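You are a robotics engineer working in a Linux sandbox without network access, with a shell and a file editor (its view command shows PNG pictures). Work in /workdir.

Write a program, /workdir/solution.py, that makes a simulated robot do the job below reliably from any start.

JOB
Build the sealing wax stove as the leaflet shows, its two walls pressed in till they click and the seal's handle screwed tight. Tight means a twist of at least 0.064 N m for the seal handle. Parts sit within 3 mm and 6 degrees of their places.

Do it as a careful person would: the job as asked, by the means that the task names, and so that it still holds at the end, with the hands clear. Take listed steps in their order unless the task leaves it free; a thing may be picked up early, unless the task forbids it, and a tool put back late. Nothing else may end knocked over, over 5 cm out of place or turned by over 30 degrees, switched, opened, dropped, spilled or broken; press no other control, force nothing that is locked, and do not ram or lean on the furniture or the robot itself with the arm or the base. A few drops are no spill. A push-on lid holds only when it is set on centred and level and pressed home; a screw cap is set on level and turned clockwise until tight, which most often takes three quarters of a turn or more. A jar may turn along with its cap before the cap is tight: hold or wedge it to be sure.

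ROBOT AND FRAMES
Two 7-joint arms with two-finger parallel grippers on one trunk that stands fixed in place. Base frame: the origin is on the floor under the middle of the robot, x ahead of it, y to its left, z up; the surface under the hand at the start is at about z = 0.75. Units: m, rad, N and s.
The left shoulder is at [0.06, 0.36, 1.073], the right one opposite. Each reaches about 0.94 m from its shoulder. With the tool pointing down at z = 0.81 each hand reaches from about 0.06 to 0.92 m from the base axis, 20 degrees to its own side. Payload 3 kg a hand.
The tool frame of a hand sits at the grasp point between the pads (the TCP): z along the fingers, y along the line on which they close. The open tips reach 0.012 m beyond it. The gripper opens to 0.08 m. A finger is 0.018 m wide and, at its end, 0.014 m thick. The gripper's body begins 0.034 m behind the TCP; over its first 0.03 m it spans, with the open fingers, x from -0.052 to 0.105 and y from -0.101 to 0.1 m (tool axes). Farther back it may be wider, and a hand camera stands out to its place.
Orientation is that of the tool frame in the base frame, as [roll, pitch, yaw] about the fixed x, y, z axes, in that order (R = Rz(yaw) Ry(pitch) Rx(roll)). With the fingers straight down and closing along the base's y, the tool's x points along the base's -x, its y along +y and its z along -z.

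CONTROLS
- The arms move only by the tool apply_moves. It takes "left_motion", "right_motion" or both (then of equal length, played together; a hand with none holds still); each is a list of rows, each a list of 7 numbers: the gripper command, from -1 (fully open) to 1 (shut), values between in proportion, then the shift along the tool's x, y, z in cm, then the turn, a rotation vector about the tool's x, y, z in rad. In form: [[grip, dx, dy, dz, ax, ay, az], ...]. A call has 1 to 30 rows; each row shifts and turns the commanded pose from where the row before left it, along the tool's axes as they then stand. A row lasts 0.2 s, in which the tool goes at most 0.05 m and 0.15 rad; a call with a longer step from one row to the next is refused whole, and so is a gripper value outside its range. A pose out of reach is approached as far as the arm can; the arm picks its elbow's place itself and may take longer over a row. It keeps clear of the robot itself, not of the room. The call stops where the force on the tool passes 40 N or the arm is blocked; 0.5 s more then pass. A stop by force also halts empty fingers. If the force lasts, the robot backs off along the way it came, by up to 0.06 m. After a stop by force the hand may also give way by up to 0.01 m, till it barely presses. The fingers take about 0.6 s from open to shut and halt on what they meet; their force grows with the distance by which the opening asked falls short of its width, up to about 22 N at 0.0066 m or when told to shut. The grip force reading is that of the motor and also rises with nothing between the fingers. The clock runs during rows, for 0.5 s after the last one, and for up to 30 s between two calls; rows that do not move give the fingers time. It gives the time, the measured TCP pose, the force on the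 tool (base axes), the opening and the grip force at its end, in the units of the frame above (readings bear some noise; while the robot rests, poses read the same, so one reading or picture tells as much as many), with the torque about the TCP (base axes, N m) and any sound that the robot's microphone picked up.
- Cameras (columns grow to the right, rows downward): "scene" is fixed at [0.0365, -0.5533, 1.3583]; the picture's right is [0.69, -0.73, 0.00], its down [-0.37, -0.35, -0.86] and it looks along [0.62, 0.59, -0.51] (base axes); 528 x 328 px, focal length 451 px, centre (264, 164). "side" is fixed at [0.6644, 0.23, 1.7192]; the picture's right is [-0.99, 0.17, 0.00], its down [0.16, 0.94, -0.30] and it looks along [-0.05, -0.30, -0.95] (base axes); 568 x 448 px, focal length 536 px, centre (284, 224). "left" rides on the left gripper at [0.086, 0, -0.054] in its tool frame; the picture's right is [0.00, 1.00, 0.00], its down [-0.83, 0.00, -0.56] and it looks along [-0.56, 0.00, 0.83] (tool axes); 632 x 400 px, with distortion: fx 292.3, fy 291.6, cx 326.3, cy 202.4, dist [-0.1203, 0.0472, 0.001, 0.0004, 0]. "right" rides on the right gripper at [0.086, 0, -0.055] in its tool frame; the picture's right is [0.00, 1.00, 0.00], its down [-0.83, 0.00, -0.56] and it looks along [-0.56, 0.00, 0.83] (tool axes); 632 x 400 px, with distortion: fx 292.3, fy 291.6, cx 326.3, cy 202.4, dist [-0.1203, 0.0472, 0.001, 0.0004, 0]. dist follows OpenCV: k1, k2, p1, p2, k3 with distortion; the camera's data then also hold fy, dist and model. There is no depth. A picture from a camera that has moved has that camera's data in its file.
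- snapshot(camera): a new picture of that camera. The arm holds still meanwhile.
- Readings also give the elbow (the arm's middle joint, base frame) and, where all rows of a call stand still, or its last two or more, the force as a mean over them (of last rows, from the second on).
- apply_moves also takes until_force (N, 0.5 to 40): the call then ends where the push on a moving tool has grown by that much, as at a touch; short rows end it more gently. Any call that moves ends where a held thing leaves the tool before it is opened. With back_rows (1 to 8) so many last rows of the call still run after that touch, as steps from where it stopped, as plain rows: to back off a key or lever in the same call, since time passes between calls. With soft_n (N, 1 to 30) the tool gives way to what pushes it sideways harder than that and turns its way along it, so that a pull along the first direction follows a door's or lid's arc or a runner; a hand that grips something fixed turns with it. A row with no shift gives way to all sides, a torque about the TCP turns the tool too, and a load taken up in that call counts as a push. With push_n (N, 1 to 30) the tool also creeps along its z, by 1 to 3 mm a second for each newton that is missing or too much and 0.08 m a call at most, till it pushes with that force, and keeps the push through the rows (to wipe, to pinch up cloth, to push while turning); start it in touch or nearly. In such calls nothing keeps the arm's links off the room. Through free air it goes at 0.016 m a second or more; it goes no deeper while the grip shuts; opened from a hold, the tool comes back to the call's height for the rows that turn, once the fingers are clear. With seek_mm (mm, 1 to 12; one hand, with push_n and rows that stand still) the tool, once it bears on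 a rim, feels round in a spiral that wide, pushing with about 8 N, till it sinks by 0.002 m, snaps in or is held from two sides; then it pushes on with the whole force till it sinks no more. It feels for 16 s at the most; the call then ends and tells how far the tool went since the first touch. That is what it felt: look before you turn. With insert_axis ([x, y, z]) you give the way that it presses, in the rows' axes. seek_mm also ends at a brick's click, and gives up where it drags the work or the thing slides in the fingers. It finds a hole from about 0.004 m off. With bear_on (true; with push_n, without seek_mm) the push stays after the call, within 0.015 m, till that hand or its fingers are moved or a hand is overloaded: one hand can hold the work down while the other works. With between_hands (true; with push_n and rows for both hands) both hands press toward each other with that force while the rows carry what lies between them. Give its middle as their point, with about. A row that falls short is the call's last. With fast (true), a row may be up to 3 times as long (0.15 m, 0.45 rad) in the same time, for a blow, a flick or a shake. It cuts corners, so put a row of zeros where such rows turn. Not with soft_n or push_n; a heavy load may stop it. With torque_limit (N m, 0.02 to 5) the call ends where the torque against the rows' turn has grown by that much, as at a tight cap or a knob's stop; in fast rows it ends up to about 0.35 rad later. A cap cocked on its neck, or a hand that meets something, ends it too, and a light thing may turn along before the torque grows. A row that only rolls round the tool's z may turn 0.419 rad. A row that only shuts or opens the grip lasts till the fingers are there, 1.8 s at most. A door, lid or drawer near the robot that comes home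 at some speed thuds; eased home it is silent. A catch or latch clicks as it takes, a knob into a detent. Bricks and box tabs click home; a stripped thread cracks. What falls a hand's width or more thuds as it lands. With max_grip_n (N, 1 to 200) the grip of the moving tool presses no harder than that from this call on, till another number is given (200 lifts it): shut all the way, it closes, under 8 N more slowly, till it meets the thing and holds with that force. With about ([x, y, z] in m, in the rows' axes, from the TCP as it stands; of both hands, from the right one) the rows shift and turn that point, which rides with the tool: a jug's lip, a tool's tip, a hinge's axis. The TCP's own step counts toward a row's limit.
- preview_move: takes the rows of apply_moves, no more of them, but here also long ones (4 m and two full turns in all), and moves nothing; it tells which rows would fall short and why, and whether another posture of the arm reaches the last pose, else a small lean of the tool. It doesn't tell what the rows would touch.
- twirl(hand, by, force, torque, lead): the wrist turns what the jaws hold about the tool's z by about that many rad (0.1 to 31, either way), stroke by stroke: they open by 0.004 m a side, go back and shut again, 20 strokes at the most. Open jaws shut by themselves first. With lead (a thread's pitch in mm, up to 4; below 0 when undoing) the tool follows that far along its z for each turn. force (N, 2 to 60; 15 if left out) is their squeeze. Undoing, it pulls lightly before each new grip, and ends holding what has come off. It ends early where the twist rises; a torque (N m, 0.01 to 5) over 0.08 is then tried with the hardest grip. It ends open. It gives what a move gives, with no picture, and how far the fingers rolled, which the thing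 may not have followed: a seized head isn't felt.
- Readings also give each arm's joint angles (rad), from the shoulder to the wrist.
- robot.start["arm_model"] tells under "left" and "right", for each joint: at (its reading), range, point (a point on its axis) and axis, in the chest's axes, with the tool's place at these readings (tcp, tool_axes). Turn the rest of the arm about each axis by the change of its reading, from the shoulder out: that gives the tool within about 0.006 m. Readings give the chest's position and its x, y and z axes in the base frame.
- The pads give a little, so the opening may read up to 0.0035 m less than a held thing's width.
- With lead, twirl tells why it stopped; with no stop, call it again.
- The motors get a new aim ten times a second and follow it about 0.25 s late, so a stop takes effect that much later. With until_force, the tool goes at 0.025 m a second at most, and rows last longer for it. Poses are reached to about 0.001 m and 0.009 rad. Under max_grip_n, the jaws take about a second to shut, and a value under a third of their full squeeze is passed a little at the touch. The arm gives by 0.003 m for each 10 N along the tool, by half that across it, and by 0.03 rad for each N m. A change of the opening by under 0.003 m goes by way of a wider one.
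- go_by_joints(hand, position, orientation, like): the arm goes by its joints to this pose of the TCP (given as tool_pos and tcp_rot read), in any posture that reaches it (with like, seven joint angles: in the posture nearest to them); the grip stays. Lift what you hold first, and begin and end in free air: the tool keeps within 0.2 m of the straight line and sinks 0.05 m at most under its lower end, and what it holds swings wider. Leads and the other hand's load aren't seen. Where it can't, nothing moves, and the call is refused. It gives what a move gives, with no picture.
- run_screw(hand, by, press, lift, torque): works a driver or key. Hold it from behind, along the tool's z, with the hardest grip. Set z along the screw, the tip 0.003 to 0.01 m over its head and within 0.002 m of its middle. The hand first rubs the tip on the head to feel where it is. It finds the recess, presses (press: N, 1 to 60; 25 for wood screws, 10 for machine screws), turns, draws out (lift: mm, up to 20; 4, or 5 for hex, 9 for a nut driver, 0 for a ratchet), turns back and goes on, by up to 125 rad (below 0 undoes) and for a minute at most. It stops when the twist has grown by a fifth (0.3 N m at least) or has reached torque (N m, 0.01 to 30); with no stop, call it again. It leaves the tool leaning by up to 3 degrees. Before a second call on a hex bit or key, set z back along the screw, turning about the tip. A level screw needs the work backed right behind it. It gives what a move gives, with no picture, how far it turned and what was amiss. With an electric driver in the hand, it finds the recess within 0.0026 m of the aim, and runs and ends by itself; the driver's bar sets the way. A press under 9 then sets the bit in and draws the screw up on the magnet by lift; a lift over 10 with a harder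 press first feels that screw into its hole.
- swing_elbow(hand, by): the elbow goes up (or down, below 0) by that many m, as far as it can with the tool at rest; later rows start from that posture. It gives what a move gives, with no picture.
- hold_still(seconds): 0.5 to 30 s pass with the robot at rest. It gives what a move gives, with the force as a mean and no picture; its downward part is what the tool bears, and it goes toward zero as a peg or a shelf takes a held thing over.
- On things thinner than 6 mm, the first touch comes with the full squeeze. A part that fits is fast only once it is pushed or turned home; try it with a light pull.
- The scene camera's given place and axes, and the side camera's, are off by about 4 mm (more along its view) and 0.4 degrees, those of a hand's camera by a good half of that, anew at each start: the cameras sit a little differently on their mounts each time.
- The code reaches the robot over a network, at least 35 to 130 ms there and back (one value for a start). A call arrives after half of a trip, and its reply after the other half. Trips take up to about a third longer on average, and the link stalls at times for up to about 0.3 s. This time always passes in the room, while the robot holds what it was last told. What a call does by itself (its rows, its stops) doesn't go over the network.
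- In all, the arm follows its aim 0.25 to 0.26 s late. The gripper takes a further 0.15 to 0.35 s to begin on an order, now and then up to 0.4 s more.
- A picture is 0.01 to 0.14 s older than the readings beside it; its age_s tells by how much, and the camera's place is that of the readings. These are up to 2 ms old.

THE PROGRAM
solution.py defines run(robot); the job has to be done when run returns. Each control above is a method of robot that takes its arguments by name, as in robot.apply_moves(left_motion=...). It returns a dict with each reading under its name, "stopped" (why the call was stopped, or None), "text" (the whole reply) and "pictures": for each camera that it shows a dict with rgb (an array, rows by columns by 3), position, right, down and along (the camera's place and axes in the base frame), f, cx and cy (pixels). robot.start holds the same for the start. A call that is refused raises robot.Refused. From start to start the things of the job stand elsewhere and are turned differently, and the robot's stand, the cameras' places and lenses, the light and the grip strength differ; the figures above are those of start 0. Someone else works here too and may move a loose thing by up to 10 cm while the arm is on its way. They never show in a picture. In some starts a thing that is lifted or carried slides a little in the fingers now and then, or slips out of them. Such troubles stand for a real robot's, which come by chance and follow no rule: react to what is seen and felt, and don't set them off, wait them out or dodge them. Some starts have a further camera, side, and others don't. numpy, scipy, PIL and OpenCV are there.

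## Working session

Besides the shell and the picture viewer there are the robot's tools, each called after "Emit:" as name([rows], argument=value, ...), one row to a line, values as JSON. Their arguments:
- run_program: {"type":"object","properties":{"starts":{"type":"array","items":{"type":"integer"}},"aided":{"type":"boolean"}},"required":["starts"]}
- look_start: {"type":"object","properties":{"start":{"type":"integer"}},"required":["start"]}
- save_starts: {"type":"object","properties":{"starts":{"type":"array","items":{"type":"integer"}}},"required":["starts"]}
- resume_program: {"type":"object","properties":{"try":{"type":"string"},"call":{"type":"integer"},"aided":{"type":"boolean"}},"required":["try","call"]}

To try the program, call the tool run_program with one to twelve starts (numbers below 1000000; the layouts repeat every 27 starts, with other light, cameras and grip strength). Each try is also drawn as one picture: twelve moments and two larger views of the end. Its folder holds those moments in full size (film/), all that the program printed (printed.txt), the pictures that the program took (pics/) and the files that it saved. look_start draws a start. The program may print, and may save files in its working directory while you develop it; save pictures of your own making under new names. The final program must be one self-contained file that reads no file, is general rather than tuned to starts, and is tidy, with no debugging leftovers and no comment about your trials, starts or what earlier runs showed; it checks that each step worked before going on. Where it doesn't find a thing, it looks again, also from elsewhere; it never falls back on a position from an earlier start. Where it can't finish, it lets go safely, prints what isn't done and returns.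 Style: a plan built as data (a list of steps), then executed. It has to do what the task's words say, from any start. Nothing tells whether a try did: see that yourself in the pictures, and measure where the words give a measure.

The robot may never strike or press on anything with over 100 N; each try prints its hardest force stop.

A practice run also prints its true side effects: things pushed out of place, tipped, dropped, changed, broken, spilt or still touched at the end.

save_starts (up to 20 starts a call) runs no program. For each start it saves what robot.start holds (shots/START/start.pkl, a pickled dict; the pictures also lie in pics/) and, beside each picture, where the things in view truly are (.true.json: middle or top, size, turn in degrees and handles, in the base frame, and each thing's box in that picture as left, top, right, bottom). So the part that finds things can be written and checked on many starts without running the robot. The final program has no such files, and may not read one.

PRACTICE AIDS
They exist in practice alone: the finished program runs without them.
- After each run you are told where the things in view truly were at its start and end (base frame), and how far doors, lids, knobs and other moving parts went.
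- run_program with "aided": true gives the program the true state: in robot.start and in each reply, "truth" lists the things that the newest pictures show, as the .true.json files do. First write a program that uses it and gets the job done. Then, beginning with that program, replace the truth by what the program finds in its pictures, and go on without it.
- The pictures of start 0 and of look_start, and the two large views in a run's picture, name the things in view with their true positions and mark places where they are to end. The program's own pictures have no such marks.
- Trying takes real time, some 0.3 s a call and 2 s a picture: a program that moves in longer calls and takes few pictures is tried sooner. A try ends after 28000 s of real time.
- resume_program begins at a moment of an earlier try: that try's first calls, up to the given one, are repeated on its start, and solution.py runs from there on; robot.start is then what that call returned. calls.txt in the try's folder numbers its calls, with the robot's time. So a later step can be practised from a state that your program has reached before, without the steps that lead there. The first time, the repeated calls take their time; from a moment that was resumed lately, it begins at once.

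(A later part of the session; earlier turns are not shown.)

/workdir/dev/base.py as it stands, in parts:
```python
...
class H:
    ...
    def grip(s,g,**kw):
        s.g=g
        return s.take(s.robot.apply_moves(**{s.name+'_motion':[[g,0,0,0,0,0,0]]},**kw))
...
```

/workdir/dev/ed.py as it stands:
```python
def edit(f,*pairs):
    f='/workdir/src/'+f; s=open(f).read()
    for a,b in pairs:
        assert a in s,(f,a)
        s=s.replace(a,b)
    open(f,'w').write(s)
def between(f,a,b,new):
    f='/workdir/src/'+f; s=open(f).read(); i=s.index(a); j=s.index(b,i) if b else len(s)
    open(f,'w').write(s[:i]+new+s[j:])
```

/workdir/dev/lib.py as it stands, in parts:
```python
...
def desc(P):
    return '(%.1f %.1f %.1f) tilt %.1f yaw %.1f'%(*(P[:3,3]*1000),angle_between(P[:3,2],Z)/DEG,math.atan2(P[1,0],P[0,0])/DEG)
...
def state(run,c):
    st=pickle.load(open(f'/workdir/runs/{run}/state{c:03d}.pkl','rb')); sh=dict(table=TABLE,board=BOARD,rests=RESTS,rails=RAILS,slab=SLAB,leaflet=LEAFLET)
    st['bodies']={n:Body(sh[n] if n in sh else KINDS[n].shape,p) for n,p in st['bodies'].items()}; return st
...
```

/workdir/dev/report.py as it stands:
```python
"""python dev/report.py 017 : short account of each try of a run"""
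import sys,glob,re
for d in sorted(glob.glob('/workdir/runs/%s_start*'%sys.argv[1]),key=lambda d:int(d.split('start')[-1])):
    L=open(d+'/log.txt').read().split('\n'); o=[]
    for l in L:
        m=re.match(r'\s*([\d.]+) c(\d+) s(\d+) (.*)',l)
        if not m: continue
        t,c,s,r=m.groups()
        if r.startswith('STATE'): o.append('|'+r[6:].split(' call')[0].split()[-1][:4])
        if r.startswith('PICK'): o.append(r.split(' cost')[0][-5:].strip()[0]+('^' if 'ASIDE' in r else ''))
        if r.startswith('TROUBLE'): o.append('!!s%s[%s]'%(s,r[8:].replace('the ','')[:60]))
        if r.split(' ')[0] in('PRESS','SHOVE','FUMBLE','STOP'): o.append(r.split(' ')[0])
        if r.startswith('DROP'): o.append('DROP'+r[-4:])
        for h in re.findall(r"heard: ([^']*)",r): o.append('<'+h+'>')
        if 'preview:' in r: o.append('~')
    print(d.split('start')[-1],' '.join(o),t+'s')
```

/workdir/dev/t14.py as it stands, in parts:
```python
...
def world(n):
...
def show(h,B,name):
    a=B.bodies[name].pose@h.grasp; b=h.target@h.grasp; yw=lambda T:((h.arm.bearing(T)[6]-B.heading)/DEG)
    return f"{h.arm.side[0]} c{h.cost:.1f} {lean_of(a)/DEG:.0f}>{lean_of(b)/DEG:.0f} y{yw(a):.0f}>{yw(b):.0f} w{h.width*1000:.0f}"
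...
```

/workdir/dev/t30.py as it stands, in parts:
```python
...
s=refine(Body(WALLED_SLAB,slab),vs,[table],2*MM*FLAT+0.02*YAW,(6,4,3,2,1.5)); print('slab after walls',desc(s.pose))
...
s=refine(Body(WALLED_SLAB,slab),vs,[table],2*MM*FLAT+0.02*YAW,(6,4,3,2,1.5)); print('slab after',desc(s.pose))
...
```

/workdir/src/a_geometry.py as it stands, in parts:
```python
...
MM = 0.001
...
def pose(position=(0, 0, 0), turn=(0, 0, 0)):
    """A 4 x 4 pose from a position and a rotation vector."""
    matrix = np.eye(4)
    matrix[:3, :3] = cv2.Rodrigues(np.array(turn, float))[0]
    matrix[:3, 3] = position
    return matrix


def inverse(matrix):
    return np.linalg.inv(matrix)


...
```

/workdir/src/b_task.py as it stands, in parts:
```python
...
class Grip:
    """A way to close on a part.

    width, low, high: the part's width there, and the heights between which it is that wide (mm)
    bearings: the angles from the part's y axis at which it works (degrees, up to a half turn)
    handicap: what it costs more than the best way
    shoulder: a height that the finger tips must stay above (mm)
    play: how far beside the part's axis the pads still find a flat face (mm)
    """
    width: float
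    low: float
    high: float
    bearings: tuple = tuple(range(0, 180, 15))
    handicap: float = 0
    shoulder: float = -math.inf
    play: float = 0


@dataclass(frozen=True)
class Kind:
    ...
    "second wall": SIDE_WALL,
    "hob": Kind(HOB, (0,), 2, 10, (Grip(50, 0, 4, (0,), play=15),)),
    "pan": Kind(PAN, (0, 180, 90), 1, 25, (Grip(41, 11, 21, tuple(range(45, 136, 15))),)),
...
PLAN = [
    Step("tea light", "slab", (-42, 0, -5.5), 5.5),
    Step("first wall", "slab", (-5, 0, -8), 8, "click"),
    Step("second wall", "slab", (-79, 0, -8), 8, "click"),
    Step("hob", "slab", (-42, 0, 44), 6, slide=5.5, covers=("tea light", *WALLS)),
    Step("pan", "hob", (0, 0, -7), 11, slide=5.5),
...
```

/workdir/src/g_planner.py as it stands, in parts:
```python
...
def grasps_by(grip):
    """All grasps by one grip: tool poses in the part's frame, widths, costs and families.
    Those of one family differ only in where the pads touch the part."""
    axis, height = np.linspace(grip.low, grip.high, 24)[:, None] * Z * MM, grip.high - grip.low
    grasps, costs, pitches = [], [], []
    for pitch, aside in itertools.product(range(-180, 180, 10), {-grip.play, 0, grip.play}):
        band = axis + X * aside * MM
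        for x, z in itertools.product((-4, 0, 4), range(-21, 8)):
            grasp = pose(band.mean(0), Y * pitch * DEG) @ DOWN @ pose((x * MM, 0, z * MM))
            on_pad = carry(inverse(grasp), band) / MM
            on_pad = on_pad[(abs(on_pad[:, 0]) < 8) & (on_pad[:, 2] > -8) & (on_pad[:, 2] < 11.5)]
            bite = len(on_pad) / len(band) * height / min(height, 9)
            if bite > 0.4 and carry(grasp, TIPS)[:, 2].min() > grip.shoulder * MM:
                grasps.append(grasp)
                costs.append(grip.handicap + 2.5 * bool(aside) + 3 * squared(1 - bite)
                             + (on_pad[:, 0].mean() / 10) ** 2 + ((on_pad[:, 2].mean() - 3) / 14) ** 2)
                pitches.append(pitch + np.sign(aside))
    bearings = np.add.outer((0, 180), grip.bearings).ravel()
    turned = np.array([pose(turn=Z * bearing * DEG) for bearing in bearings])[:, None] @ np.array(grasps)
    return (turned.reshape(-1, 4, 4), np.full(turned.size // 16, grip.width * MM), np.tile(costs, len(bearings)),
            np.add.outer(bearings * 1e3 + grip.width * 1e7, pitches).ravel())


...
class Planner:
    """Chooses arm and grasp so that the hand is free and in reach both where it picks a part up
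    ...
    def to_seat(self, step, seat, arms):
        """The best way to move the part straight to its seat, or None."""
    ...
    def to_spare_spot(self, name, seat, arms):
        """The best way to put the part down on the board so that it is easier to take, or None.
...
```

Emit:
run_program(starts=[82,83,84,85,86,87,89,90], aided=true)

```text
start 82: the program ran to its end; ended at 877 s after 475 calls; force stops 0; side effects: none; picture: runs/027_start82/film.png
truly, at the start (base frame, m): stone slab middle [0.457, 0.128, 0.769], turned 94.0 degrees; tea light middle [0.377, -0.051, 0.763], turned -170.0 degrees; hob plate middle [0.434, 0.294, 0.769], turned -88.0 degrees; melting pan middle [0.579, 0.059, 0.769], turned -120.0 degrees; wax bead pot middle [0.498, -0.167, 0.773], turned 170.0 degrees; six-sided seal head middle [0.447, -0.228, 0.761], turned 139.0 degrees; side wall middle [0.543, 0.327, 0.788], turned -88.0 degrees; side wall middle [0.545, 0.267, 0.788], turned -88.0 degrees; seal handle middle [0.525, -0.117, 0.79], turned 93.0 degrees; index card middle [0.69, 0.34, 0.751], turned -87.0 degrees; wax stove leaflet middle [0.735, 0.06, 0.883], turned -90.0 degrees; blue project board middle [0.496, 0.091, 0.759], turned -88.0 degrees; index card middle [0.81, 0.34, 0.751], turned -90.0 degrees
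truly, at the end (base frame, m): stone slab middle [0.456, 0.128, 0.769], turned 94.0 degrees; tea light middle [0.46, 0.086, 0.781], turned -166.0 degrees; hob plate middle [0.459, 0.086, 0.824], turned -86.0 degrees; melting pan middle [0.472, 0.088, 0.825], turned 95.0 degrees; wax bead pot middle [0.428, 0.187, 0.787], turned -152.0 degrees; six-sided seal head middle [0.475, 0.191, 0.784], turned 154.0 degrees; side wall middle [0.462, 0.049, 0.799], turned -86.0 degrees; side wall middle [0.457, 0.123, 0.799], turned -86.0 degrees; seal handle middle [0.475, 0.191, 0.818], turned 99.0 degrees
Trying again, as dropped on purpose.
Trying again, as the fingers met something on their way down to the pot.
Trying again, as dropped on purpose.
The stove is built.

start 83: the program ran to its end; ended at 703 s after 410 calls; force stops 0; side effects: none; picture: runs/027_start83/film.png
truly, at the start (base frame, m): stone slab middle [0.556, -0.072, 0.769], turned -98.0 degrees; tea light middle [0.394, -0.085, 0.765], turned -28.0 degrees; hob plate middle [0.456, 0.091, 0.769], turned -91.0 degrees; melting pan middle [0.463, -0.369, 0.769], turned 13.0 degrees; wax bead pot middle [0.443, -0.181, 0.773], turned -34.0 degrees; six-sided seal head middle [0.374, -0.004, 0.761], turned -128.0 degrees; side wall middle [0.567, 0.12, 0.788], turned -91.0 degrees; side wall middle [0.566, 0.06, 0.788], turned -91.0 degrees; seal handle middle [0.53, -0.324, 0.79], turned -161.0 degrees; blue project board middle [0.51, -0.114, 0.759], turned -91.0 degrees; index card middle [0.69, 0.14, 0.751], turned -87.0 degrees; wax stove leaflet middle [0.735, -0.14, 0.883], turned -90.0 degrees; index card middle [0.81, 0.14, 0.751], turned -90.0 degrees
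truly, at the end (base frame, m): stone slab middle [0.556, -0.072, 0.769], turned -98.0 degrees; tea light middle [0.562, -0.031, 0.781], turned -25.0 degrees; hob plate middle [0.561, -0.03, 0.824], turned -98.0 degrees; melting pan middle [0.548, -0.028, 0.825], turned -98.0 degrees; wax bead pot middle [0.572, -0.136, 0.787], turned -92.0 degrees; six-sided seal head middle [0.524, -0.13, 0.784], turned -157.0 degrees; side wall middle [0.566, 0.007, 0.799], turned -98.0 degrees; side wall middle [0.557, -0.067, 0.799], turned -97.0 degrees; seal handle middle [0.524, -0.13, 0.818], turned -158.0 degrees
truly, parts that move: print key slides from 0 (shut) to 2 (open) mm: -0 at the start, -0 to -0 on the way, -0 at the end; printer power switch slides from 0 (shut) to 12 (open) mm: 0 at the start, 0 to 0 on the way, 0 at the end
Trying again, as dropped on purpose.
Trying again, as dropped on purpose.
Trying again, as the seal handle did not come up with the hand.
The stove is built.

start 84: the program ran to its end; ended at 708 s after 604 calls; force stops 0; side effects: none; picture: runs/027_start84/film.png
truly, at the start (base frame, m): stone slab middle [0.67, 0.107, 0.769], turned -41.0 degrees; tea light middle [0.525, 0.082, 0.767], turned -121.0 degrees; hob plate middle [0.463, 0.159, 0.769], turned -45.0 degrees; melting pan middle [0.745, -0.22, 0.764], turned 37.0 degrees; wax bead pot middle [0.605, -0.08, 0.769], turned 114.0 degrees; six-sided seal head middle [0.847, -0.062, 0.77], turned 94.0 degrees; side wall middle [0.52, 0.258, 0.788], turned -45.0 degrees; side wall middle [0.562, 0.216, 0.788], turned -45.0 degrees; seal handle middle [0.825, -0.262, 0.781], turned 176.0 degrees; index card middle [0.601, 0.375, 0.751], turned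 -42.0 degrees; blue project board middle [0.647, 0.053, 0.759], turned -45.0 degrees; index card middle [0.686, 0.46, 0.751], turned -45.0 degrees
truly, at the end (base frame, m): stone slab middle [0.67, 0.107, 0.769], turned -41.0 degrees; tea light middle [0.637, 0.134, 0.781], turned -64.0 degrees; hob plate middle [0.586, 0.08, 0.761], turned -41.0 degrees; melting pan middle [0.745, -0.22, 0.764], turned 36.0 degrees; wax bead pot middle [0.605, -0.08, 0.769], turned 114.0 degrees; six-sided seal head middle [0.847, -0.062, 0.77], turned 94.0 degrees; side wall middle [0.61, 0.159, 0.799], turned -41.0 degrees; side wall middle [0.666, 0.11, 0.799], turned -41.0 degrees; seal handle middle [0.825, -0.262, 0.781], turned 176.0 degrees; index card middle [0.601, 0.375, 0.751], turned -42.0 degrees
truly, parts that move: wax warmer switch slides from 0 (shut) to 12 (open) mm: 0 at the start, 0 to 0 on the way, 0 at the end
Trying again, as dropped on purpose.
Trying again, as no hand could take the hob where it lay.
Trying again, as no hand could take the hob where it lay.
Trying again, as no hand could take the hob where it lay.
Trying again, as no hand could take the hob where it lay.
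Trying again, as no hand could take the hob where it lay.
Trying again, as there is no room for the hand.
Trying again, as there is no room for the hand.
Trying again, as there is no room for the hand.
Trying again, as there is no room for the hand.
Trying again, as there is no room for the hand.
Trying again, as there is no room for the hand.
Stopped: trying again does not help. Not done: hob, pan, pot, seal head, seal handle.

start 85: the program ran to its end; ended at 725 s after 412 calls; force stops 0; side effects: none; picture: runs/027_start85/film.png
truly, at the start (base frame, m): stone slab middle [0.575, -0.07, 0.769], turned -90.0 degrees; tea light middle [0.441, -0.035, 0.767], turned -45.0 degrees; hob plate middle [0.49, 0.135, 0.769], turned -90.0 degrees; melting pan middle [0.615, -0.333, 0.769], turned -153.0 degrees; wax bead pot middle [0.507, -0.257, 0.773], turned -173.0 degrees; six-sided seal head middle [0.518, -0.366, 0.761], turned 156.0 degrees; side wall middle [0.6, 0.165, 0.788], turned -90.0 degrees; side wall middle [0.6, 0.105, 0.788], turned -90.0 degrees; seal handle middle [0.416, -0.27, 0.781], turned -88.0 degrees; index card middle [0.74, 0.19, 0.751], turned -87.0 degrees; blue project board middle [0.545, -0.07, 0.759], turned -90.0 degrees; wax stove leaflet middle [0.783, -0.131, 0.883], turned -93.0 degrees
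truly, at the end (base frame, m): stone slab middle [0.575, -0.07, 0.769], turned -90.0 degrees; tea light middle [0.575, -0.028, 0.781], turned -40.0 degrees; hob plate middle [0.575, -0.028, 0.824], turned -90.0 degrees; melting pan middle [0.562, -0.028, 0.825], turned -89.0 degrees; wax bead pot middle [0.599, -0.132, 0.787], turned 141.0 degrees; six-sided seal head middle [0.551, -0.132, 0.784], turned -151.0 degrees; side wall middle [0.575, 0.009, 0.799], turned -90.0 degrees; side wall middle [0.575, -0.065, 0.799], turned -90.0 degrees; seal handle middle [0.551, -0.132, 0.818], turned -156.0 degrees
Trying again, as the right hand was stopped in row 13 (right hand): the held thing left the tool; the commanded pose is now the measured one.
Trying again, as dropped on purpose.
The stove is built.

start 86: the program ran to its end; ended at 640 s after 379 calls; force stops 0; side effects: none; picture: runs/027_start86/film.png
truly, at the start (base frame, m): stone slab middle [0.59, -0.112, 0.769], turned -91.0 degrees; tea light middle [0.455, -0.069, 0.767], turned -164.0 degrees; hob plate middle [0.508, 0.094, 0.769], turned -91.0 degrees; melting pan middle [0.578, -0.285, 0.769], turned -77.0 degrees; wax bead pot middle [0.564, -0.374, 0.773], turned 43.0 degrees; six-sided seal head middle [0.618, -0.476, 0.761], turned -14.0 degrees; side wall middle [0.618, 0.123, 0.788], turned -91.0 degrees; side wall middle [0.617, 0.063, 0.788], turned -91.0 degrees; seal handle middle [0.504, -0.185, 0.79], turned -178.0 degrees; index card middle [0.74, 0.14, 0.751], turned -87.0 degrees; wax stove leaflet middle [0.785, -0.14, 0.883], turned -90.0 degrees; blue project board middle [0.56, -0.112, 0.759], turned -91.0 degrees; index card middle [0.86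, 0.14, 0.751], turned -90.0 degrees; night sticker pack middle [0.863, -0.585, 0.771], turned -135.0 degrees
truly, at the end (base frame, m): stone slab middle [0.59, -0.112, 0.769], turned -91.0 degrees; tea light middle [0.591, -0.07, 0.781], turned 172.0 degrees; hob plate middle [0.591, -0.07, 0.824], turned -91.0 degrees; melting pan middle [0.578, -0.07, 0.825], turned -90.0 degrees; wax bead pot middle [0.614, -0.174, 0.787], turned 8.0 degrees; six-sided seal head middle [0.566, -0.173, 0.784], turned -91.0 degrees; side wall middle [0.59, -0.107, 0.799], turned -91.0 degrees; side wall middle [0.591, -0.033, 0.799], turned -91.0 degrees; seal handle middle [0.566, -0.173, 0.818], turned 171.0 degrees
Trying again, as dropped on purpose.
Trying again, as the hob did not come up with the hand.
Trying again, as dropped on purpose.
The stove is built.

start 87: the program ran to its end; ended at 842 s after 476 calls; force stops 0; side effects: none; picture: runs/027_start87/film.png
truly, at the start (base frame, m): stone slab middle [0.625, -0.05, 0.769], turned -88.0 degrees; tea light middle [0.595, -0.296, 0.767], turned 102.0 degrees; hob plate middle [0.534, 0.152, 0.769], turned -88.0 degrees; melting pan middle [0.505, -0.101, 0.769], turned -92.0 degrees; wax bead pot middle [0.481, -0.328, 0.769], turned -126.0 degrees; six-sided seal head middle [0.544, -0.268, 0.77], turned -77.0 degrees; side wall middle [0.643, 0.185, 0.788], turned -88.0 degrees; side wall middle [0.645, 0.125, 0.788], turned -88.0 degrees; seal handle middle [0.528, -0.03, 0.79], turned 168.0 degrees; index card middle [0.79, 0.19, 0.751], turned -87.0 degrees; blue project board middle [0.595, -0.051, 0.759], turned -88.0 degrees; wax stove leaflet middle [0.835, -0.09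, 0.883], turned -90.0 degrees; index card middle [0.91, 0.19, 0.751], turned -90.0 degrees
truly, at the end (base frame, m): stone slab middle [0.625, -0.05, 0.769], turned -88.0 degrees; tea light middle [0.623, -0.009, 0.781], turned 86.0 degrees; hob plate middle [0.623, -0.008, 0.824], turned -89.0 degrees; melting pan middle [0.611, -0.009, 0.825], turned -87.0 degrees; wax bead pot middle [0.651, -0.111, 0.787], turned 84.0 degrees; six-sided seal head middle [0.603, -0.113, 0.784], turned -31.0 degrees; side wall middle [0.622, 0.028, 0.799], turned -88.0 degrees; side wall middle [0.624, -0.045, 0.799], turned 92.0 degrees; seal handle middle [0.603, -0.113, 0.818], turned 159.0 degrees
truly, parts that move: print key slides from 0 (shut) to 2 (open) mm: -0 at the start, -0 to -0 on the way, -0 at the end
Trying again, as dropped on purpose.
Trying again, as dropped on purpose.
Trying again, as dropped on purpose.
Trying again, as dropped on purpose.
The stove is built.

start 89: the program ran to its end; ended at 821 s after 441 calls; force stops 0; side effects: none; picture: runs/027_start89/film.png
truly, at the start (base frame, m): stone slab middle [0.534, -0.104, 0.769], turned 9.0 degrees; tea light middle [0.643, -0.201, 0.767], turned 171.0 degrees; hob plate middle [0.494, 0.147, 0.769], turned -89.0 degrees; melting pan middle [0.525, -0.25, 0.769], turned -10.0 degrees; wax bead pot middle [0.409, -0.271, 0.766], turned 93.0 degrees; six-sided seal head middle [0.41, -0.219, 0.76], turned 150.0 degrees; side wall middle [0.603, 0.178, 0.788], turned -89.0 degrees; side wall middle [0.604, 0.118, 0.788], turned -89.0 degrees; seal handle middle [0.543, -0.315, 0.79], turned -89.0 degrees; wax stove leaflet middle [0.785, -0.09, 0.883], turned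 -90.0 degrees; index card middle [0.74, 0.19, 0.751], turned -87.0 degrees; blue project board middle [0.551, -0.057, 0.759], turned -89.0 degrees; pond sticker pack middle [0.861, -0.53, 0.769], turned -135.0 degrees; lilac sticker pack middle [0.861, -0.532, 0.769], turned -135.0 degrees; night sticker pack middle [0.863, -0.535, 0.771], turned -135.0 degrees; tulip sticker pack middle [0.866, -0.542, 0.776], turned -135.0 degrees
truly, at the end (base frame, m): stone slab middle [0.534, -0.104, 0.769], turned 9.0 degrees; tea light middle [0.492, -0.111, 0.781], turned 172.0 degrees; hob plate middle [0.493, -0.11, 0.824], turned -171.0 degrees; melting pan middle [0.495, -0.123, 0.825], turned 9.0 degrees; wax bead pot middle [0.591, -0.07, 0.787], turned -92.0 degrees; six-sided seal head middle [0.599, -0.118, 0.784], turned -172.0 degrees; side wall middle [0.456, -0.116, 0.799], turned -171.0 degrees; side wall middle [0.529, -0.105, 0.799], turned -171.0 degrees; seal handle middle [0.599, -0.118, 0.818], turned -105.0 degrees
Trying again, as dropped on purpose.
The stove is built.

start 90: the program ran to its end; ended at 699 s after 383 calls; force stops 0; side effects: none; picture: runs/027_start90/film.png
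truly, at the start (base frame, m): stone slab middle [0.613, -0.139, 0.769], turned -95.0 degrees; tea light middle [0.445, -0.109, 0.767], turned 137.0 degrees; hob plate middle [0.49, 0.085, 0.769], turned -90.0 degrees; melting pan middle [0.585, -0.489, 0.76], turned -55.0 degrees; wax bead pot middle [0.615, -0.418, 0.768], turned 155.0 degrees; six-sided seal head middle [0.44, -0.356, 0.77], turned -45.0 degrees; side wall middle [0.6, 0.115, 0.788], turned -90.0 degrees; side wall middle [0.6, 0.055, 0.788], turned -90.0 degrees; seal handle middle [0.56, -0.338, 0.79], turned 87.0 degrees; blue project board middle [0.545, -0.12, 0.759], turned -90.0 degrees; wax stove leaflet middle [0.785, -0.14, 0.883], turned -90.0 degrees
truly, at the end (base frame, m): stone slab middle [0.611, -0.14, 0.769], turned -96.0 degrees; tea light middle [0.615, -0.098, 0.781], turned 133.0 degrees; hob plate middle [0.615, -0.098, 0.824], turned -96.0 degrees; melting pan middle [0.603, -0.098, 0.825], turned -95.0 degrees; wax bead pot middle [0.629, -0.204, 0.787], turned -60.0 degrees; six-sided seal head middle [0.581, -0.199, 0.784], turned 24.0 degrees; side wall middle [0.619, -0.061, 0.799], turned -95.0 degrees; side wall middle [0.612, -0.135, 0.799], turned -96.0 degrees; seal handle middle [0.581, -0.199, 0.818], turned 84.0 degrees
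truly, parts that move: pen case lid turns from 0 (shut) to 115 (open) degrees: -0 at the start, -0 to -0 on the way, -0 at the end
Trying again, as dropped on purpose.
Trying again, as dropped on purpose.
The stove is built.
```

```bash
cd /workdir && python dev/report.py 027; grep -n "" runs/027_start84/log.txt | sed -n '/DROP/,$p' | grep -v "TRUTH\|VERIFY\|  slab" | cut -c1-190 | head -75
```

```text
82 |ligh l |wall l <snap> |wall l <snap> <pop> PRESS <snap> |hob r |pan l |pot l DROP0.63 !!s51[dropped on purpose] |pot r^ |pot r^ !!s64[fingers met something on their way down to pot] |pot r^ |pot l^ |pot r |head r |hand l DROP0.14 !!s95[dropped on purpose] |hand l |end 871.2s
83 |ligh l |wall r <snap> |wall l <snap> |hob r |pan r |pot r |head r DROP0.14 !!s58[dropped on purpose] |head r |hand r DROP0.06 <thud> !!s72[dropped on purpose] |hand r !!s79[seal handle did not come up with hand] |hand r |end 696.6s
84 |ligh l |wall l <snap> |wall l <snap> |hob l DROP0.57 !!s37[dropped on purpose] |hob SHOVE !!s54[no hand could take hob where it lay] |hob SHOVE !!s72[no hand could take hob where it lay] |hob SHOVE !!s86[no hand could take hob where it lay] |hob SHOVE !!s100[no hand could take hob where it lay] |hob SHOVE !!s114[no hand could take hob where it lay] |hob !!s128[there is no room for hand] |hob !!s136[there is no room for hand] |hob !!s148[there is no room for hand] |hob !!s158[there is no room for hand] |hob !!s168[there is no room for hand] |hob !!s180[there is no room for hand] STOP 699.8s
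85 |ligh l |wall l <snap> |wall l <snap> |hob r |pan r |pot r |head r <thud> !!s58[right hand was stopped in row 13 (right hand): held thing le] |head r |hand l DROP0.03 !!s74[dropped on purpose] |hand r^ |hand r |end 718.9s
86 |ligh l DROP0.41 !!s14[dropped on purpose] |ligh l |wall l <snap> |wall l <snap> |hob r !!s38[hob did not come up with hand] |hob r |pan r DROP0.04 <thud> !!s54[dropped on purpose] |pan r |pot r |head r |hand r |end 635.3s
87 |ligh r DROP0.20 !!s16[dropped on purpose] |ligh r |wall l DROP0.00 !!s26[dropped on purpose] |wall l <snap> |wall l DROP0.16 !!s42[dropped on purpose] |wall l <snap> |hob r |pan l |pot r DROP0.32 !!s70[dropped on purpose] |pot l^ |pot r |head r |hand r |end 835.2s
89 |ligh r |wall l <snap> <pop> PRESS <snap> |wall l <snap> |hob r DROP0.05 <thud> !!s43[dropped on purpose] |hob r |pan l |pot l^ |pot r |head l^ |head r^ |head r |hand r |end 815.8s
90 |ligh l DROP0.39 !!s14[dropped on purpose] |ligh l |wall r <snap> |wall l <snap> |hob r |pan r |pot r DROP0.00 <thud> !!s54[dropped on purpose] |pot r^ |pot r |head r |hand r |end 693.3s
107: 183.8 c144 s37 DROP hob share 0.57
108: 190.5 c147 s37 TROUBLE dropped on purpose
109: 196.1 c153 s39   candidate hob 0.12 (583.0 131.0 822.1) T8.3 y-42.7
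110: 196.1 c153 s39   candidate hob -0.0 (464.1 157.9 766.8) T0.0 y-44.3
111: 196.1 c153 s39   candidate hob 0.0 None
112: 196.1 c153 s39   candidate hob 0.0 None
113: 196.1 c153 s39   candidate hob 0.25 (570.6 147.5 834.7) T53.8 y-135.8
114: 196.1 c153 s39   candidate hob 0.39 (586.6 135.7 802.5) T66.3 y-46.5
115: 196.1 c153 s39   candidate hob 0.23 (582.0 146.5 802.8) T55.1 y-73.0
116: 203.3 c159 s41   candidate hob 0.14 (583.3 132.5 820.0) T9.3 y-43.2
117: 203.3 c159 s41   candidate hob -0.0 (466.4 161.0 766.8) T0.0 y-45.3
118: 203.3 c159 s41   candidate hob 0.0 None
119: 203.3 c159 s41   candidate hob 0.0 None
120: 203.3 c159 s41   candidate hob 0.25 (581.4 147.8 801.4) T56.5 y-75.1
121: 203.3 c159 s41   candidate hob 0.12 (603.5 141.1 850.3) T47.0 y-53.8
122: 203.3 c159 s41   candidate hob 0.15 (579.2 130.3 816.1) T14.4 y-50.4
123: 223.0 c175 s46   candidate hob -0.0 (464.6 161.9 766.8) T0.0 y-44.9
124: 223.0 c175 s46   candidate hob 0.0 None
125: 223.0 c175 s46   candidate hob 0.26 (1223.1 -143.2 766.8) T22.9 y170.0
126: 223.0 c175 s46   candidate hob -0.01 (557.2 252.9 797.7) T49.6 y39.9
127: 223.0 c175 s46   candidate hob 0.29 (586.4 134.2 803.5) T65.6 y-43.9
128: 234.6 c182 s48   candidate hob 0.53 (586.9 136.4 801.4) T65.0 y-46.1
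137: 238.1 c188 s50 STATE hob call 188 cpu 30
138: 244.0 c194 s52   candidate hob 0.53 (586.9 136.2 801.4) T65.1 y-46.2
140: 248.5 c200 s54   candidate hob 0.53 (586.9 136.5 801.1) T65.2 y-46.2
142: 248.5 c200 s54 SHOVE hob left (541.5 179.4 778.8) T150.0 y135.0 (562.8 158.2 778.8) T150.0 y135.0
143: 258.0 c203 s54    > apply l {'until_force': 4}   z778.9 F [0.0, -0.2, 1.3] M [-0.01, -0.01, -0.03] w0.2
144: 260.6 c204 s54    > apply l {'until_force': 6}   z778.0 F [-0.4, 0.5, -1.2] M [0.02, 0.03, -0.01] w0.2
145: 261.5 c205 s54 TROUBLE no hand could take the hob where it lay
146: 268.3 c211 s56   candidate hob 0.07 (608.8 116.1 801.1) T67.7 y-45.7
147: 268.3 c211 s56   candidate hob -0.0 (466.3 156.7 766.8) T0.0 y-45.1
148: 268.3 c211 s56   candidate hob 0.44 (581.5 104.4 772.3) T30.2 y138.8
149: 268.3 c211 s56   candidate hob 0.31 (580.6 103.8 773.2) T21.7 y139.5
150: 268.3 c211 s56   candidate hob 0.0 None
151: 274.7 c217 s58   candidate hob -0.01 (609.6 115.9 800.4) T67.8 y-46.4
152: 274.7 c217 s58   candidate hob -0.0 (465.6 159.8 767.8) T0.0 y-45.1
153: 274.7 c217 s58   candidate hob 0.4 (581.1 104.1 772.6) T26.6 y-40.8
154: 274.7 c217 s58   candidate hob 0.0 None
155: 274.7 c217 s58   candidate hob 0.38 (580.9 103.9 772.8) T25.2 y-40.7
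156: 281.1 c223 s60   candidate hob 0.39 (581.6 104.5 772.4) T31.5 y-41.2
157: 281.1 c223 s60   candidate hob -0.0 (464.5 157.4 767.2) T0.0 y-46.5
158: 281.1 c223 s60   candidate hob 0.0 None
159: 281.1 c223 s60   candidate hob 0.5 (581.5 104.5 772.4) T31.3 y138.8
160: 281.1 c223 s60   candidate hob 0.48 (581.4 104.4 772.5) T29.3 y138.6
161: 287.8 c229 s62   candidate hob 0.5 (581.6 104.4 772.4) T31.6 y-41.2
170: 292.4 c235 s64 STATE hob call 235 cpu 39
171: 298.4 c241 s66   candidate hob 0.44 (581.7 104.7 772.5) T31.7 y-41.0
172: 298.4 c241 s66   candidate hob 0.0 (465.3 157.9 767.3) T0.0 y-46.2
173: 298.4 c241 s66   candidate hob 0.0 None
174: 298.4 c241 s66   candidate hob 0.42 (581.5 104.5 772.6) T30.9 y-40.9
175: 298.4 c241 s66   candidate hob 0.48 (581.7 104.7 772.5) T30.9 y138.9
176: 305.0 c247 s68   candidate hob 0.41 (581.6 104.5 772.6) T31.3 y-41.0
177: 305.0 c247 s68   candidate hob -0.0 (466.2 158.9 766.8) T0.0 y-45.1
178: 305.0 c247 s68   candidate hob 0.0 None
179: 305.0 c247 s68   candidate hob 0.42 (581.4 104.3 772.7) T30.2 y139.2
180: 305.0 c247 s68   candidate hob 0.0 None
182: 311.0 c253 s70   candidate hob 0.44 (581.5 104.5 772.3) T31.6 y138.8
183: 311.0 c253 s70   candidate hob -0.0 (464.0 156.4 766.8) T0.0 y-44.9
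184: 311.0 c253 s70   candidate hob 0.0 None
185: 311.0 c253 s70   candidate hob 0.48 (581.5 104.5 772.3) T31.4 y-41.2
186: 311.0 c253 s70   candidate hob 0.44 (581.5 104.5 772.3) T31.6 y138.8
187: 317.5 c259 s72   candidate hob 0.53 (581.4 104.4 772.3) T31.6 y138.8
189: 317.5 c259 s72 SHOVE hob left (553.4 169.6 795.5) T150.0 y115.3 (572.5 123.4 795.5) T150.0 y115.3
190: 326.0 c262 s72    > apply l {'until_force': 4}   z794.6 F [0.4, 0.7, 0.8] M [-0.04, -0.05, -0.01] w0.2
191: 328.6 c263 s72    > apply l {'until_force': 6}  row 10: touch z795.7 F [-0.1, 1.1, -0.4] M [-0.01, 0.01, -0.03] w0.2
192: 329.5 c264 s72 TROUBLE no hand could take the hob where it lay
193: 336.9 c270 s74   candidate hob 0.18 (591.2 75.4 774.2) T27.3 y138.2
194: 336.9 c270 s74   candidate hob -0.0 (465.3 160.7 766.5) T0.0 y-44.5
195: 336.9 c270 s74   candidate hob 0.47 (586.2 85.9 769.4) T23.0 y-41.3
196: 336.9 c270 s74   candidate hob 0.47 (586.2 85.9 769.4) T22.9 y-41.3
197: 343.7 c276 s76   candidate hob 0.2 (590.6 75.6 774.9) T27.1 y138.5
198: 343.7 c276 s76   candidate hob 0.0 (463.6 161.3 767.5) T0.0 y-44.4
199: 343.7 c276 s76   candidate hob 0.44 (586.1 85.9 769.5) T23.1 y138.9
200: 343.7 c276 s76   candidate hob 0.44 (586.2 85.9 769.4) T23.1 y138.9
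201: 343.7 c276 s76   candidate hob -0.0 (451.3 -10.9 750.8) T0.9 y88.8
```

View /workdir/runs/027_start84/film.png

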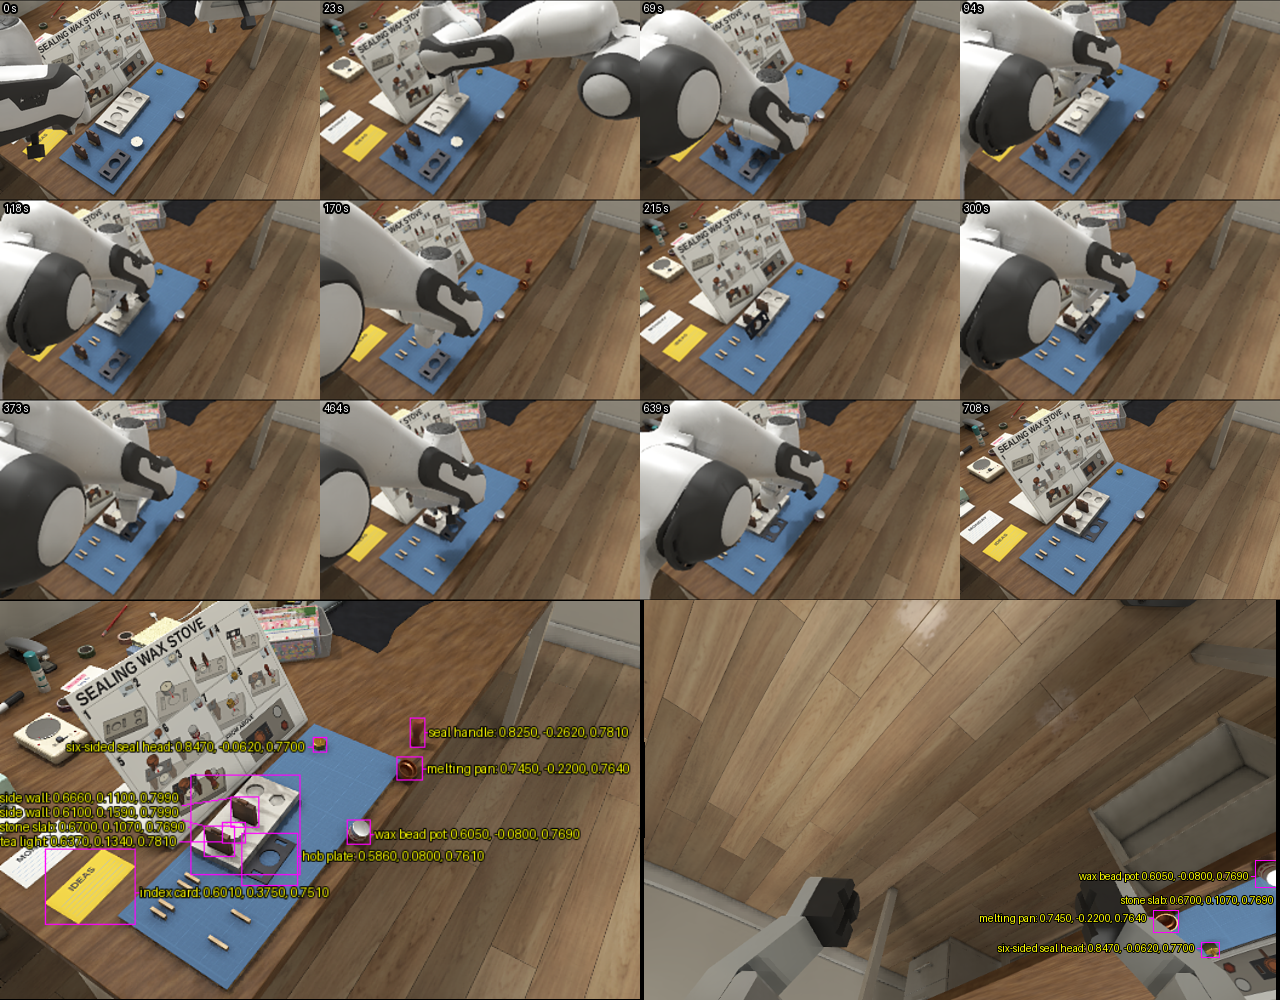

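```bash
cd /workdir && PYTHONPATH=dev python - <<'E'
from ed import *
edit('b_task.py',
('''    play: how far beside the part's axis the pads still find a flat face (mm)
''','''    play: how far beside the part's axis the pads still find a flat face (mm)
    offset: how far from that axis the middle between the pads is, where one reaches into a hole (mm)
'''),
('''    play: float = 0

''','''    play: float = 0
    offset: float = 0

'''),
('''(Grip(50, 0, 4, (0,), play=15),)),''','''(Grip(50, 0, 4, (0,), play=15), Grip(33, 0, 4, (90,), 4, offset=31.3))),'''))
edit('g_planner.py',
('''    for pitch, aside in itertools.product(range(-180, 180, 10), {-grip.play, 0, grip.play}):
        band = axis + X * aside * MM
''','''    for pitch, aside, offset in itertools.product(range(-180, 180, 10), {-grip.play, 0, grip.play},
                                                  {-grip.offset, grip.offset}):
        band = axis + (X * aside + Y * offset) * MM
'''),
('pitches.append(pitch + np.sign(aside))','pitches.append(pitch + np.sign(aside) + 3 * np.sign(offset))'))
E
cat dev/t24.py | head -50; ls runs/027_start84/state* runs/024_start49/state* runs/024_start27/state*
```

```text
from t14 import *
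rng=np.random.default_rng(int(sys.argv[1]))
def settle(B,name,P):
    b=Body(KINDS[name].shape,P); k=KINDS[name]
    if b.tilt<(k.slack+6)*DEG: b=b.levelled()
    elif b.tilt<115*DEG: b=Body(b.shape,nudged(b.centred,0,unit(np.cross(Z,b.pose[:3,2]))*(math.pi/2-b.tilt))@pose(-b.shape.middle))
    p=points_of([b]); return Body(b.shape,shifted(b.pose,Z*(ground(p,B.scene())-p[:,2]).max()))
def top(B,name):
    im=np.full((400,400,3),40,np.uint8); c=B.bodies[name].middle
    for n,b in B.bodies.items():
        if n=='table': continue
        for p in points_of([b]): cv2.circle(im,(int(200-(p[1]-c[1])*1000),int(200-(p[0]-c[0])*1000)),1,(255,80,80) if n==name else (60,60,160) if n=='board' else (200,200,200),-1)
    return im
ims=[]
for name in sys.argv[3:]:
  name=name.replace('_',' ')
  for trial in range(int(sys.argv[2])):
    n=int(rng.integers(27)); B,K=world(n); P=Planner(B); t0=time.time()
    for st in PLAN:
        seat=B.bodies[st.host].pose@pose(np.array(st.place)*MM)
        if st.part==name: break
        B.bodies[st.part]=Body(KINDS[st.part].shape,seat)
    sh=KINDS[name].shape; origin=B.bodies.pop(name).middle
    for _ in range(500):
        tilt=0 if name=='hob' else 90
        T=pose(origin+rng.normal(size=3)*(0.04,0.04,0),Z*rng.uniform(0,6.3))@pose(turn=Y*tilt*DEG)@pose(turn=Z*(30*DEG if 'head' in name else 0)*0)@pose(-sh.middle)
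        b=settle(B,name,T); g=ground(points_of([b]),B.scene())
        if np.ptp(g)==0 and room([b],[x for x in B.scene() if x.shape not in LOW_GROUND])>0.001 and carry(inverse(B.bodies['board'].pose),b.middle)[1]>-0.13: break
    B.bodies[name]=b; o=f'{name} {n:2d} '; aside=False
    for k in range(6):
        h=P.to_seat(st,seat,B.arms)
        if not(h and (h.cost<8 or aside)): h=P.to_spare_spot(name,seat,B.arms) or h
        if h and h.direct: o+=show(h,B,name); break
        if h: o+='ASIDE '+show(h,B,name)+f' T{Body(sh,h.target).tilt/DEG:.0f}; '; B.bodies[name]=settle(B,name,h.target); aside=True; continue
        try: arm,a,c=P.to_shove(name)
        except Trouble: o+='FAIL'; ims.append(label(top(B,name),o[:30]+' g%d'%len(P.usable_grasps(name)[0]))); break
        o+='SHOVE; '; B.bodies[name]=settle(B,name,shifted(B.bodies[name].pose,(c-a)[:3,3]*0.9))
    else: o+='LOOP'
    print(o,'%.0fs'%(time.time()-t0),flush=True)
if ims: save(ims,4,'/tmp/f%s.png'%sys.argv[1])
runs/024_start27/state036.pkl
runs/024_start27/state067.pkl
runs/024_start27/state100.pkl
runs/024_start27/state151.pkl
runs/024_start27/state193.pkl
runs/024_start27/state235.pkl
runs/024_start27/state271.pkl
runs/024_start27/state301.pkl
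runs/024_start27/state331.pkl
runs/024_start27/state355.pkl
runs/024_start27/state397.pkl
runs/024_start27/state433.pkl
runs/024_start27/state463.pkl
runs/024_start27/state493.pkl
runs/024_start49/state048.pkl
runs/024_start49/state076.pkl
runs/024_start49/state105.pkl
runs/024_start49/state135.pkl
runs/024_start49/state215.pkl
runs/024_start49/state253.pkl
runs/024_start49/state285.pkl
runs/024_start49/state323.pkl
runs/024_start49/state492.pkl
runs/027_start84/state042.pkl
runs/027_start84/state071.pkl
runs/027_start84/state100.pkl
runs/027_start84/state129.pkl
runs/027_start84/state188.pkl
runs/027_start84/state235.pkl
runs/027_start84/state282.pkl
runs/027_start84/state329.pkl
runs/027_start84/state376.pkl
runs/027_start84/state429.pkl
runs/027_start84/state459.pkl
runs/027_start84/state483.pkl
runs/027_start84/state525.pkl
runs/027_start84/state555.pkl
runs/027_start84/state579.pkl
```

```bash
cd /workdir && cat dev/t14.py | head -40; cat > dev/t34.py <<'E'
from t14 import *
from lib import state
def load(run,c):
    st=state(run,c); B,K=world(0); B.bodies.clear(); B.bodies.update(st['bodies']); B.heading=st['heading']
    for a,k in zip(B.arms,st['model']): a.zero,a.points,a.axes,a.low,a.high,a.first_tool=k
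    return B
if __name__=='__main__':
  for run,c,name in [('027_start84',c,'hob') for c in (129,188,235,282,329,376,429)]+[('024_start49',c,'hob') for c in (215,253,285,323,492)]+[('024_start27',c,'second wall') for c in (193,235,493)]:
    B=load(run,c); P=Planner(B); step=[s for s in PLAN if s.part==name][0]; seat=B.bodies[step.host].pose@pose(np.array(step.place)*MM); t0=time.time()
    if name not in B.bodies: continue
    h=P.to_seat(step,seat,B.arms); g=P.to_spare_spot(name,seat,B.arms)
    print(run,c,desc(inverse(B.bodies['slab'].pose)@B.bodies[name].pose),'| seat',h and show(h,B,name),'| spare',g and show(g,B,name),'%.0fs'%(time.time()-t0))
E
cd dev && python t34.py
```

```text
from lib import *
from g_planner import *
from fake import Fake
import devtools; devtools.G.quiet=True
N={'tea light':'tea light','hob plate':'hob','melting pan':'pan','wax bead pot':'pot','six-sided seal head':'seal head','seal handle':'seal handle'}
def world(n):
    R=Fake(n); B=Bench(R); K=Lookout(B); T=R.start['truth']; one=lambda k:[t for t in T if t['name']==k]
    b=one('blue project board')[0]; K.set_board(pose((*b['centre'][:2],BOARD_TOP),Z*b['yaw']*DEG)); BP=B.bodies['board'].pose
    t=one('stone slab')[0]; B.bodies['slab']=Body(SLAB,pose((*t['centre'][:2],SLAB_TOP),Z*t['yaw']*DEG))
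    lf=(one('wax stove leaflet') or [dict(centre=carry(BP,np.array([0,0.24,0])),yaw=b['yaw'])])[0]; B.bodies['leaflet']=Body(LEAFLET,pose((*lf['centre'][:2],TABLE_TOP),Z*lf['yaw']*DEG)@pose((0,-0.0965,0),-X*25*DEG))
    for nm,p in zip(('first wall','second wall'),RACKS[WALL]): B.bodies[nm]=Body(WALL,BP@pose(np.array(p)*MM))
    for k,nm in N.items():
        t=one(k)[0]; sh=KINDS[nm].shape; loc=carry(inverse(BP),np.array(t['centre'])); ax=BP[:3,0] if loc[1]<-0.095 else BP[:3,1]
        if t['tilt']>60: P=pose(t['centre'],ax*t['tilt']*DEG)@pose(turn=Z*b['yaw']*DEG)
        else: P=pose(t['centre'],ax*t['tilt']*DEG)@pose(turn=Z*t['yaw']*DEG)
        B.bodies[nm]=Body(sh,P@pose(-sh.middle))
    return B,K
def show(h,B,name):
    a=B.bodies[name].pose@h.grasp; b=h.target@h.grasp; yw=lambda T:((h.arm.bearing(T)[6]-B.heading)/DEG)
    return f"{h.arm.side[0]} c{h.cost:.1f} {lean_of(a)/DEG:.0f}>{lean_of(b)/DEG:.0f} y{yw(a):.0f}>{yw(b):.0f} w{h.width*1000:.0f}"
if __name__=='__main__':
  for n in map(int,sys.argv[1:]):
    B,K=world(n); P=Planner(B); o=f'{n:2d}'; t0=time.time()
    for st in PLAN:
        seat=B.bodies[st.host].pose@pose(np.array(st.place)*MM); o+=' |'+st.part.split()[-1][:4]+' '
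        for k in range(4):
            h=P.to_seat(st,seat,B.arms)
            if h and (h.cost<8 or k): o+=show(h,B,st.part); break
            h=P.to_spare_spot(st.part,seat,B.arms)
            if not h: o+='FAIL'; break
            b=Body(KINDS[st.part].shape,h.target); o+='ASIDE '+show(h,B,st.part)+f' T{b.tilt/DEG:.0f}; '
            if b.tilt<40*DEG: b=b.levelled()
            else: b=Body(b.shape,nudged(b.pose,0,unit(np.cross(Z,b.pose[:3,2]))*(math.pi/2-b.tilt)))
            B.bodies[st.part]=Body(b.shape,shifted(b.pose,Z*(BOARD_TOP-points_of([b])[:,2].min())))
        B.bodies[st.part]=Body(KINDS[st.part].shape,seat)
    print(o,'%.0fs'%(time.time()-t0),flush=True)
027_start84 129 (-189.6 -95.8 -11.8) tilt 0.0 yaw -3.9 | seat l c1.4 10>10 y-90>-86 w50 | spare l c1.5 10>0 y-90>-60 w50 1s
027_start84 188 (-81.6 -32.9 23.1) tilt 65.0 yaw -5.0 | seat None | spare None 1s
027_start84 235 (-64.6 -60.3 -5.9) tilt 31.6 yaw -0.1 | seat None | spare None 1s
027_start84 282 (-49.1 -71.1 -8.9) tilt 23.1 yaw 179.8 | seat None | spare None 1s
027_start84 329 (-49.1 -71.0 -9.0) tilt 23.1 yaw -0.1 | seat None | spare None 1s
027_start84 376 (-49.0 -71.1 -8.9) tilt 22.7 yaw -0.1 | seat None | spare None 1s
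027_start84 429 (-45.4 -75.5 -19.2) tilt 0.0 yaw -179.7 | seat None | spare None 0s
024_start49 215 (-40.6 68.4 -12.9) tilt 38.9 yaw -2.0 | seat None | spare None 1s
024_start49 253 (-40.3 68.7 -13.4) tilt 38.7 yaw -1.8 | seat None | spare None 0s
024_start49 285 (-40.5 68.2 -13.4) tilt 38.8 yaw -1.8 | seat None | spare None 1s
024_start49 323 (-40.5 68.5 -13.1) tilt 38.8 yaw -1.8 | seat None | spare None 1s
024_start49 492 (-40.5 68.4 -13.1) tilt 38.7 yaw 178.2 | seat None | spare None 0s
024_start27 193 (-134.2 -68.5 -17.8) tilt 86.6 yaw 12.3 | seat None | spare None 1s
024_start27 235 (-134.0 -68.7 -17.4) tilt 87.4 yaw 5.8 | seat None | spare None 0s
024_start27 493 (-120.6 -17.9 -13.6) tilt 94.0 yaw 14.3 | seat None | spare None 1s
```

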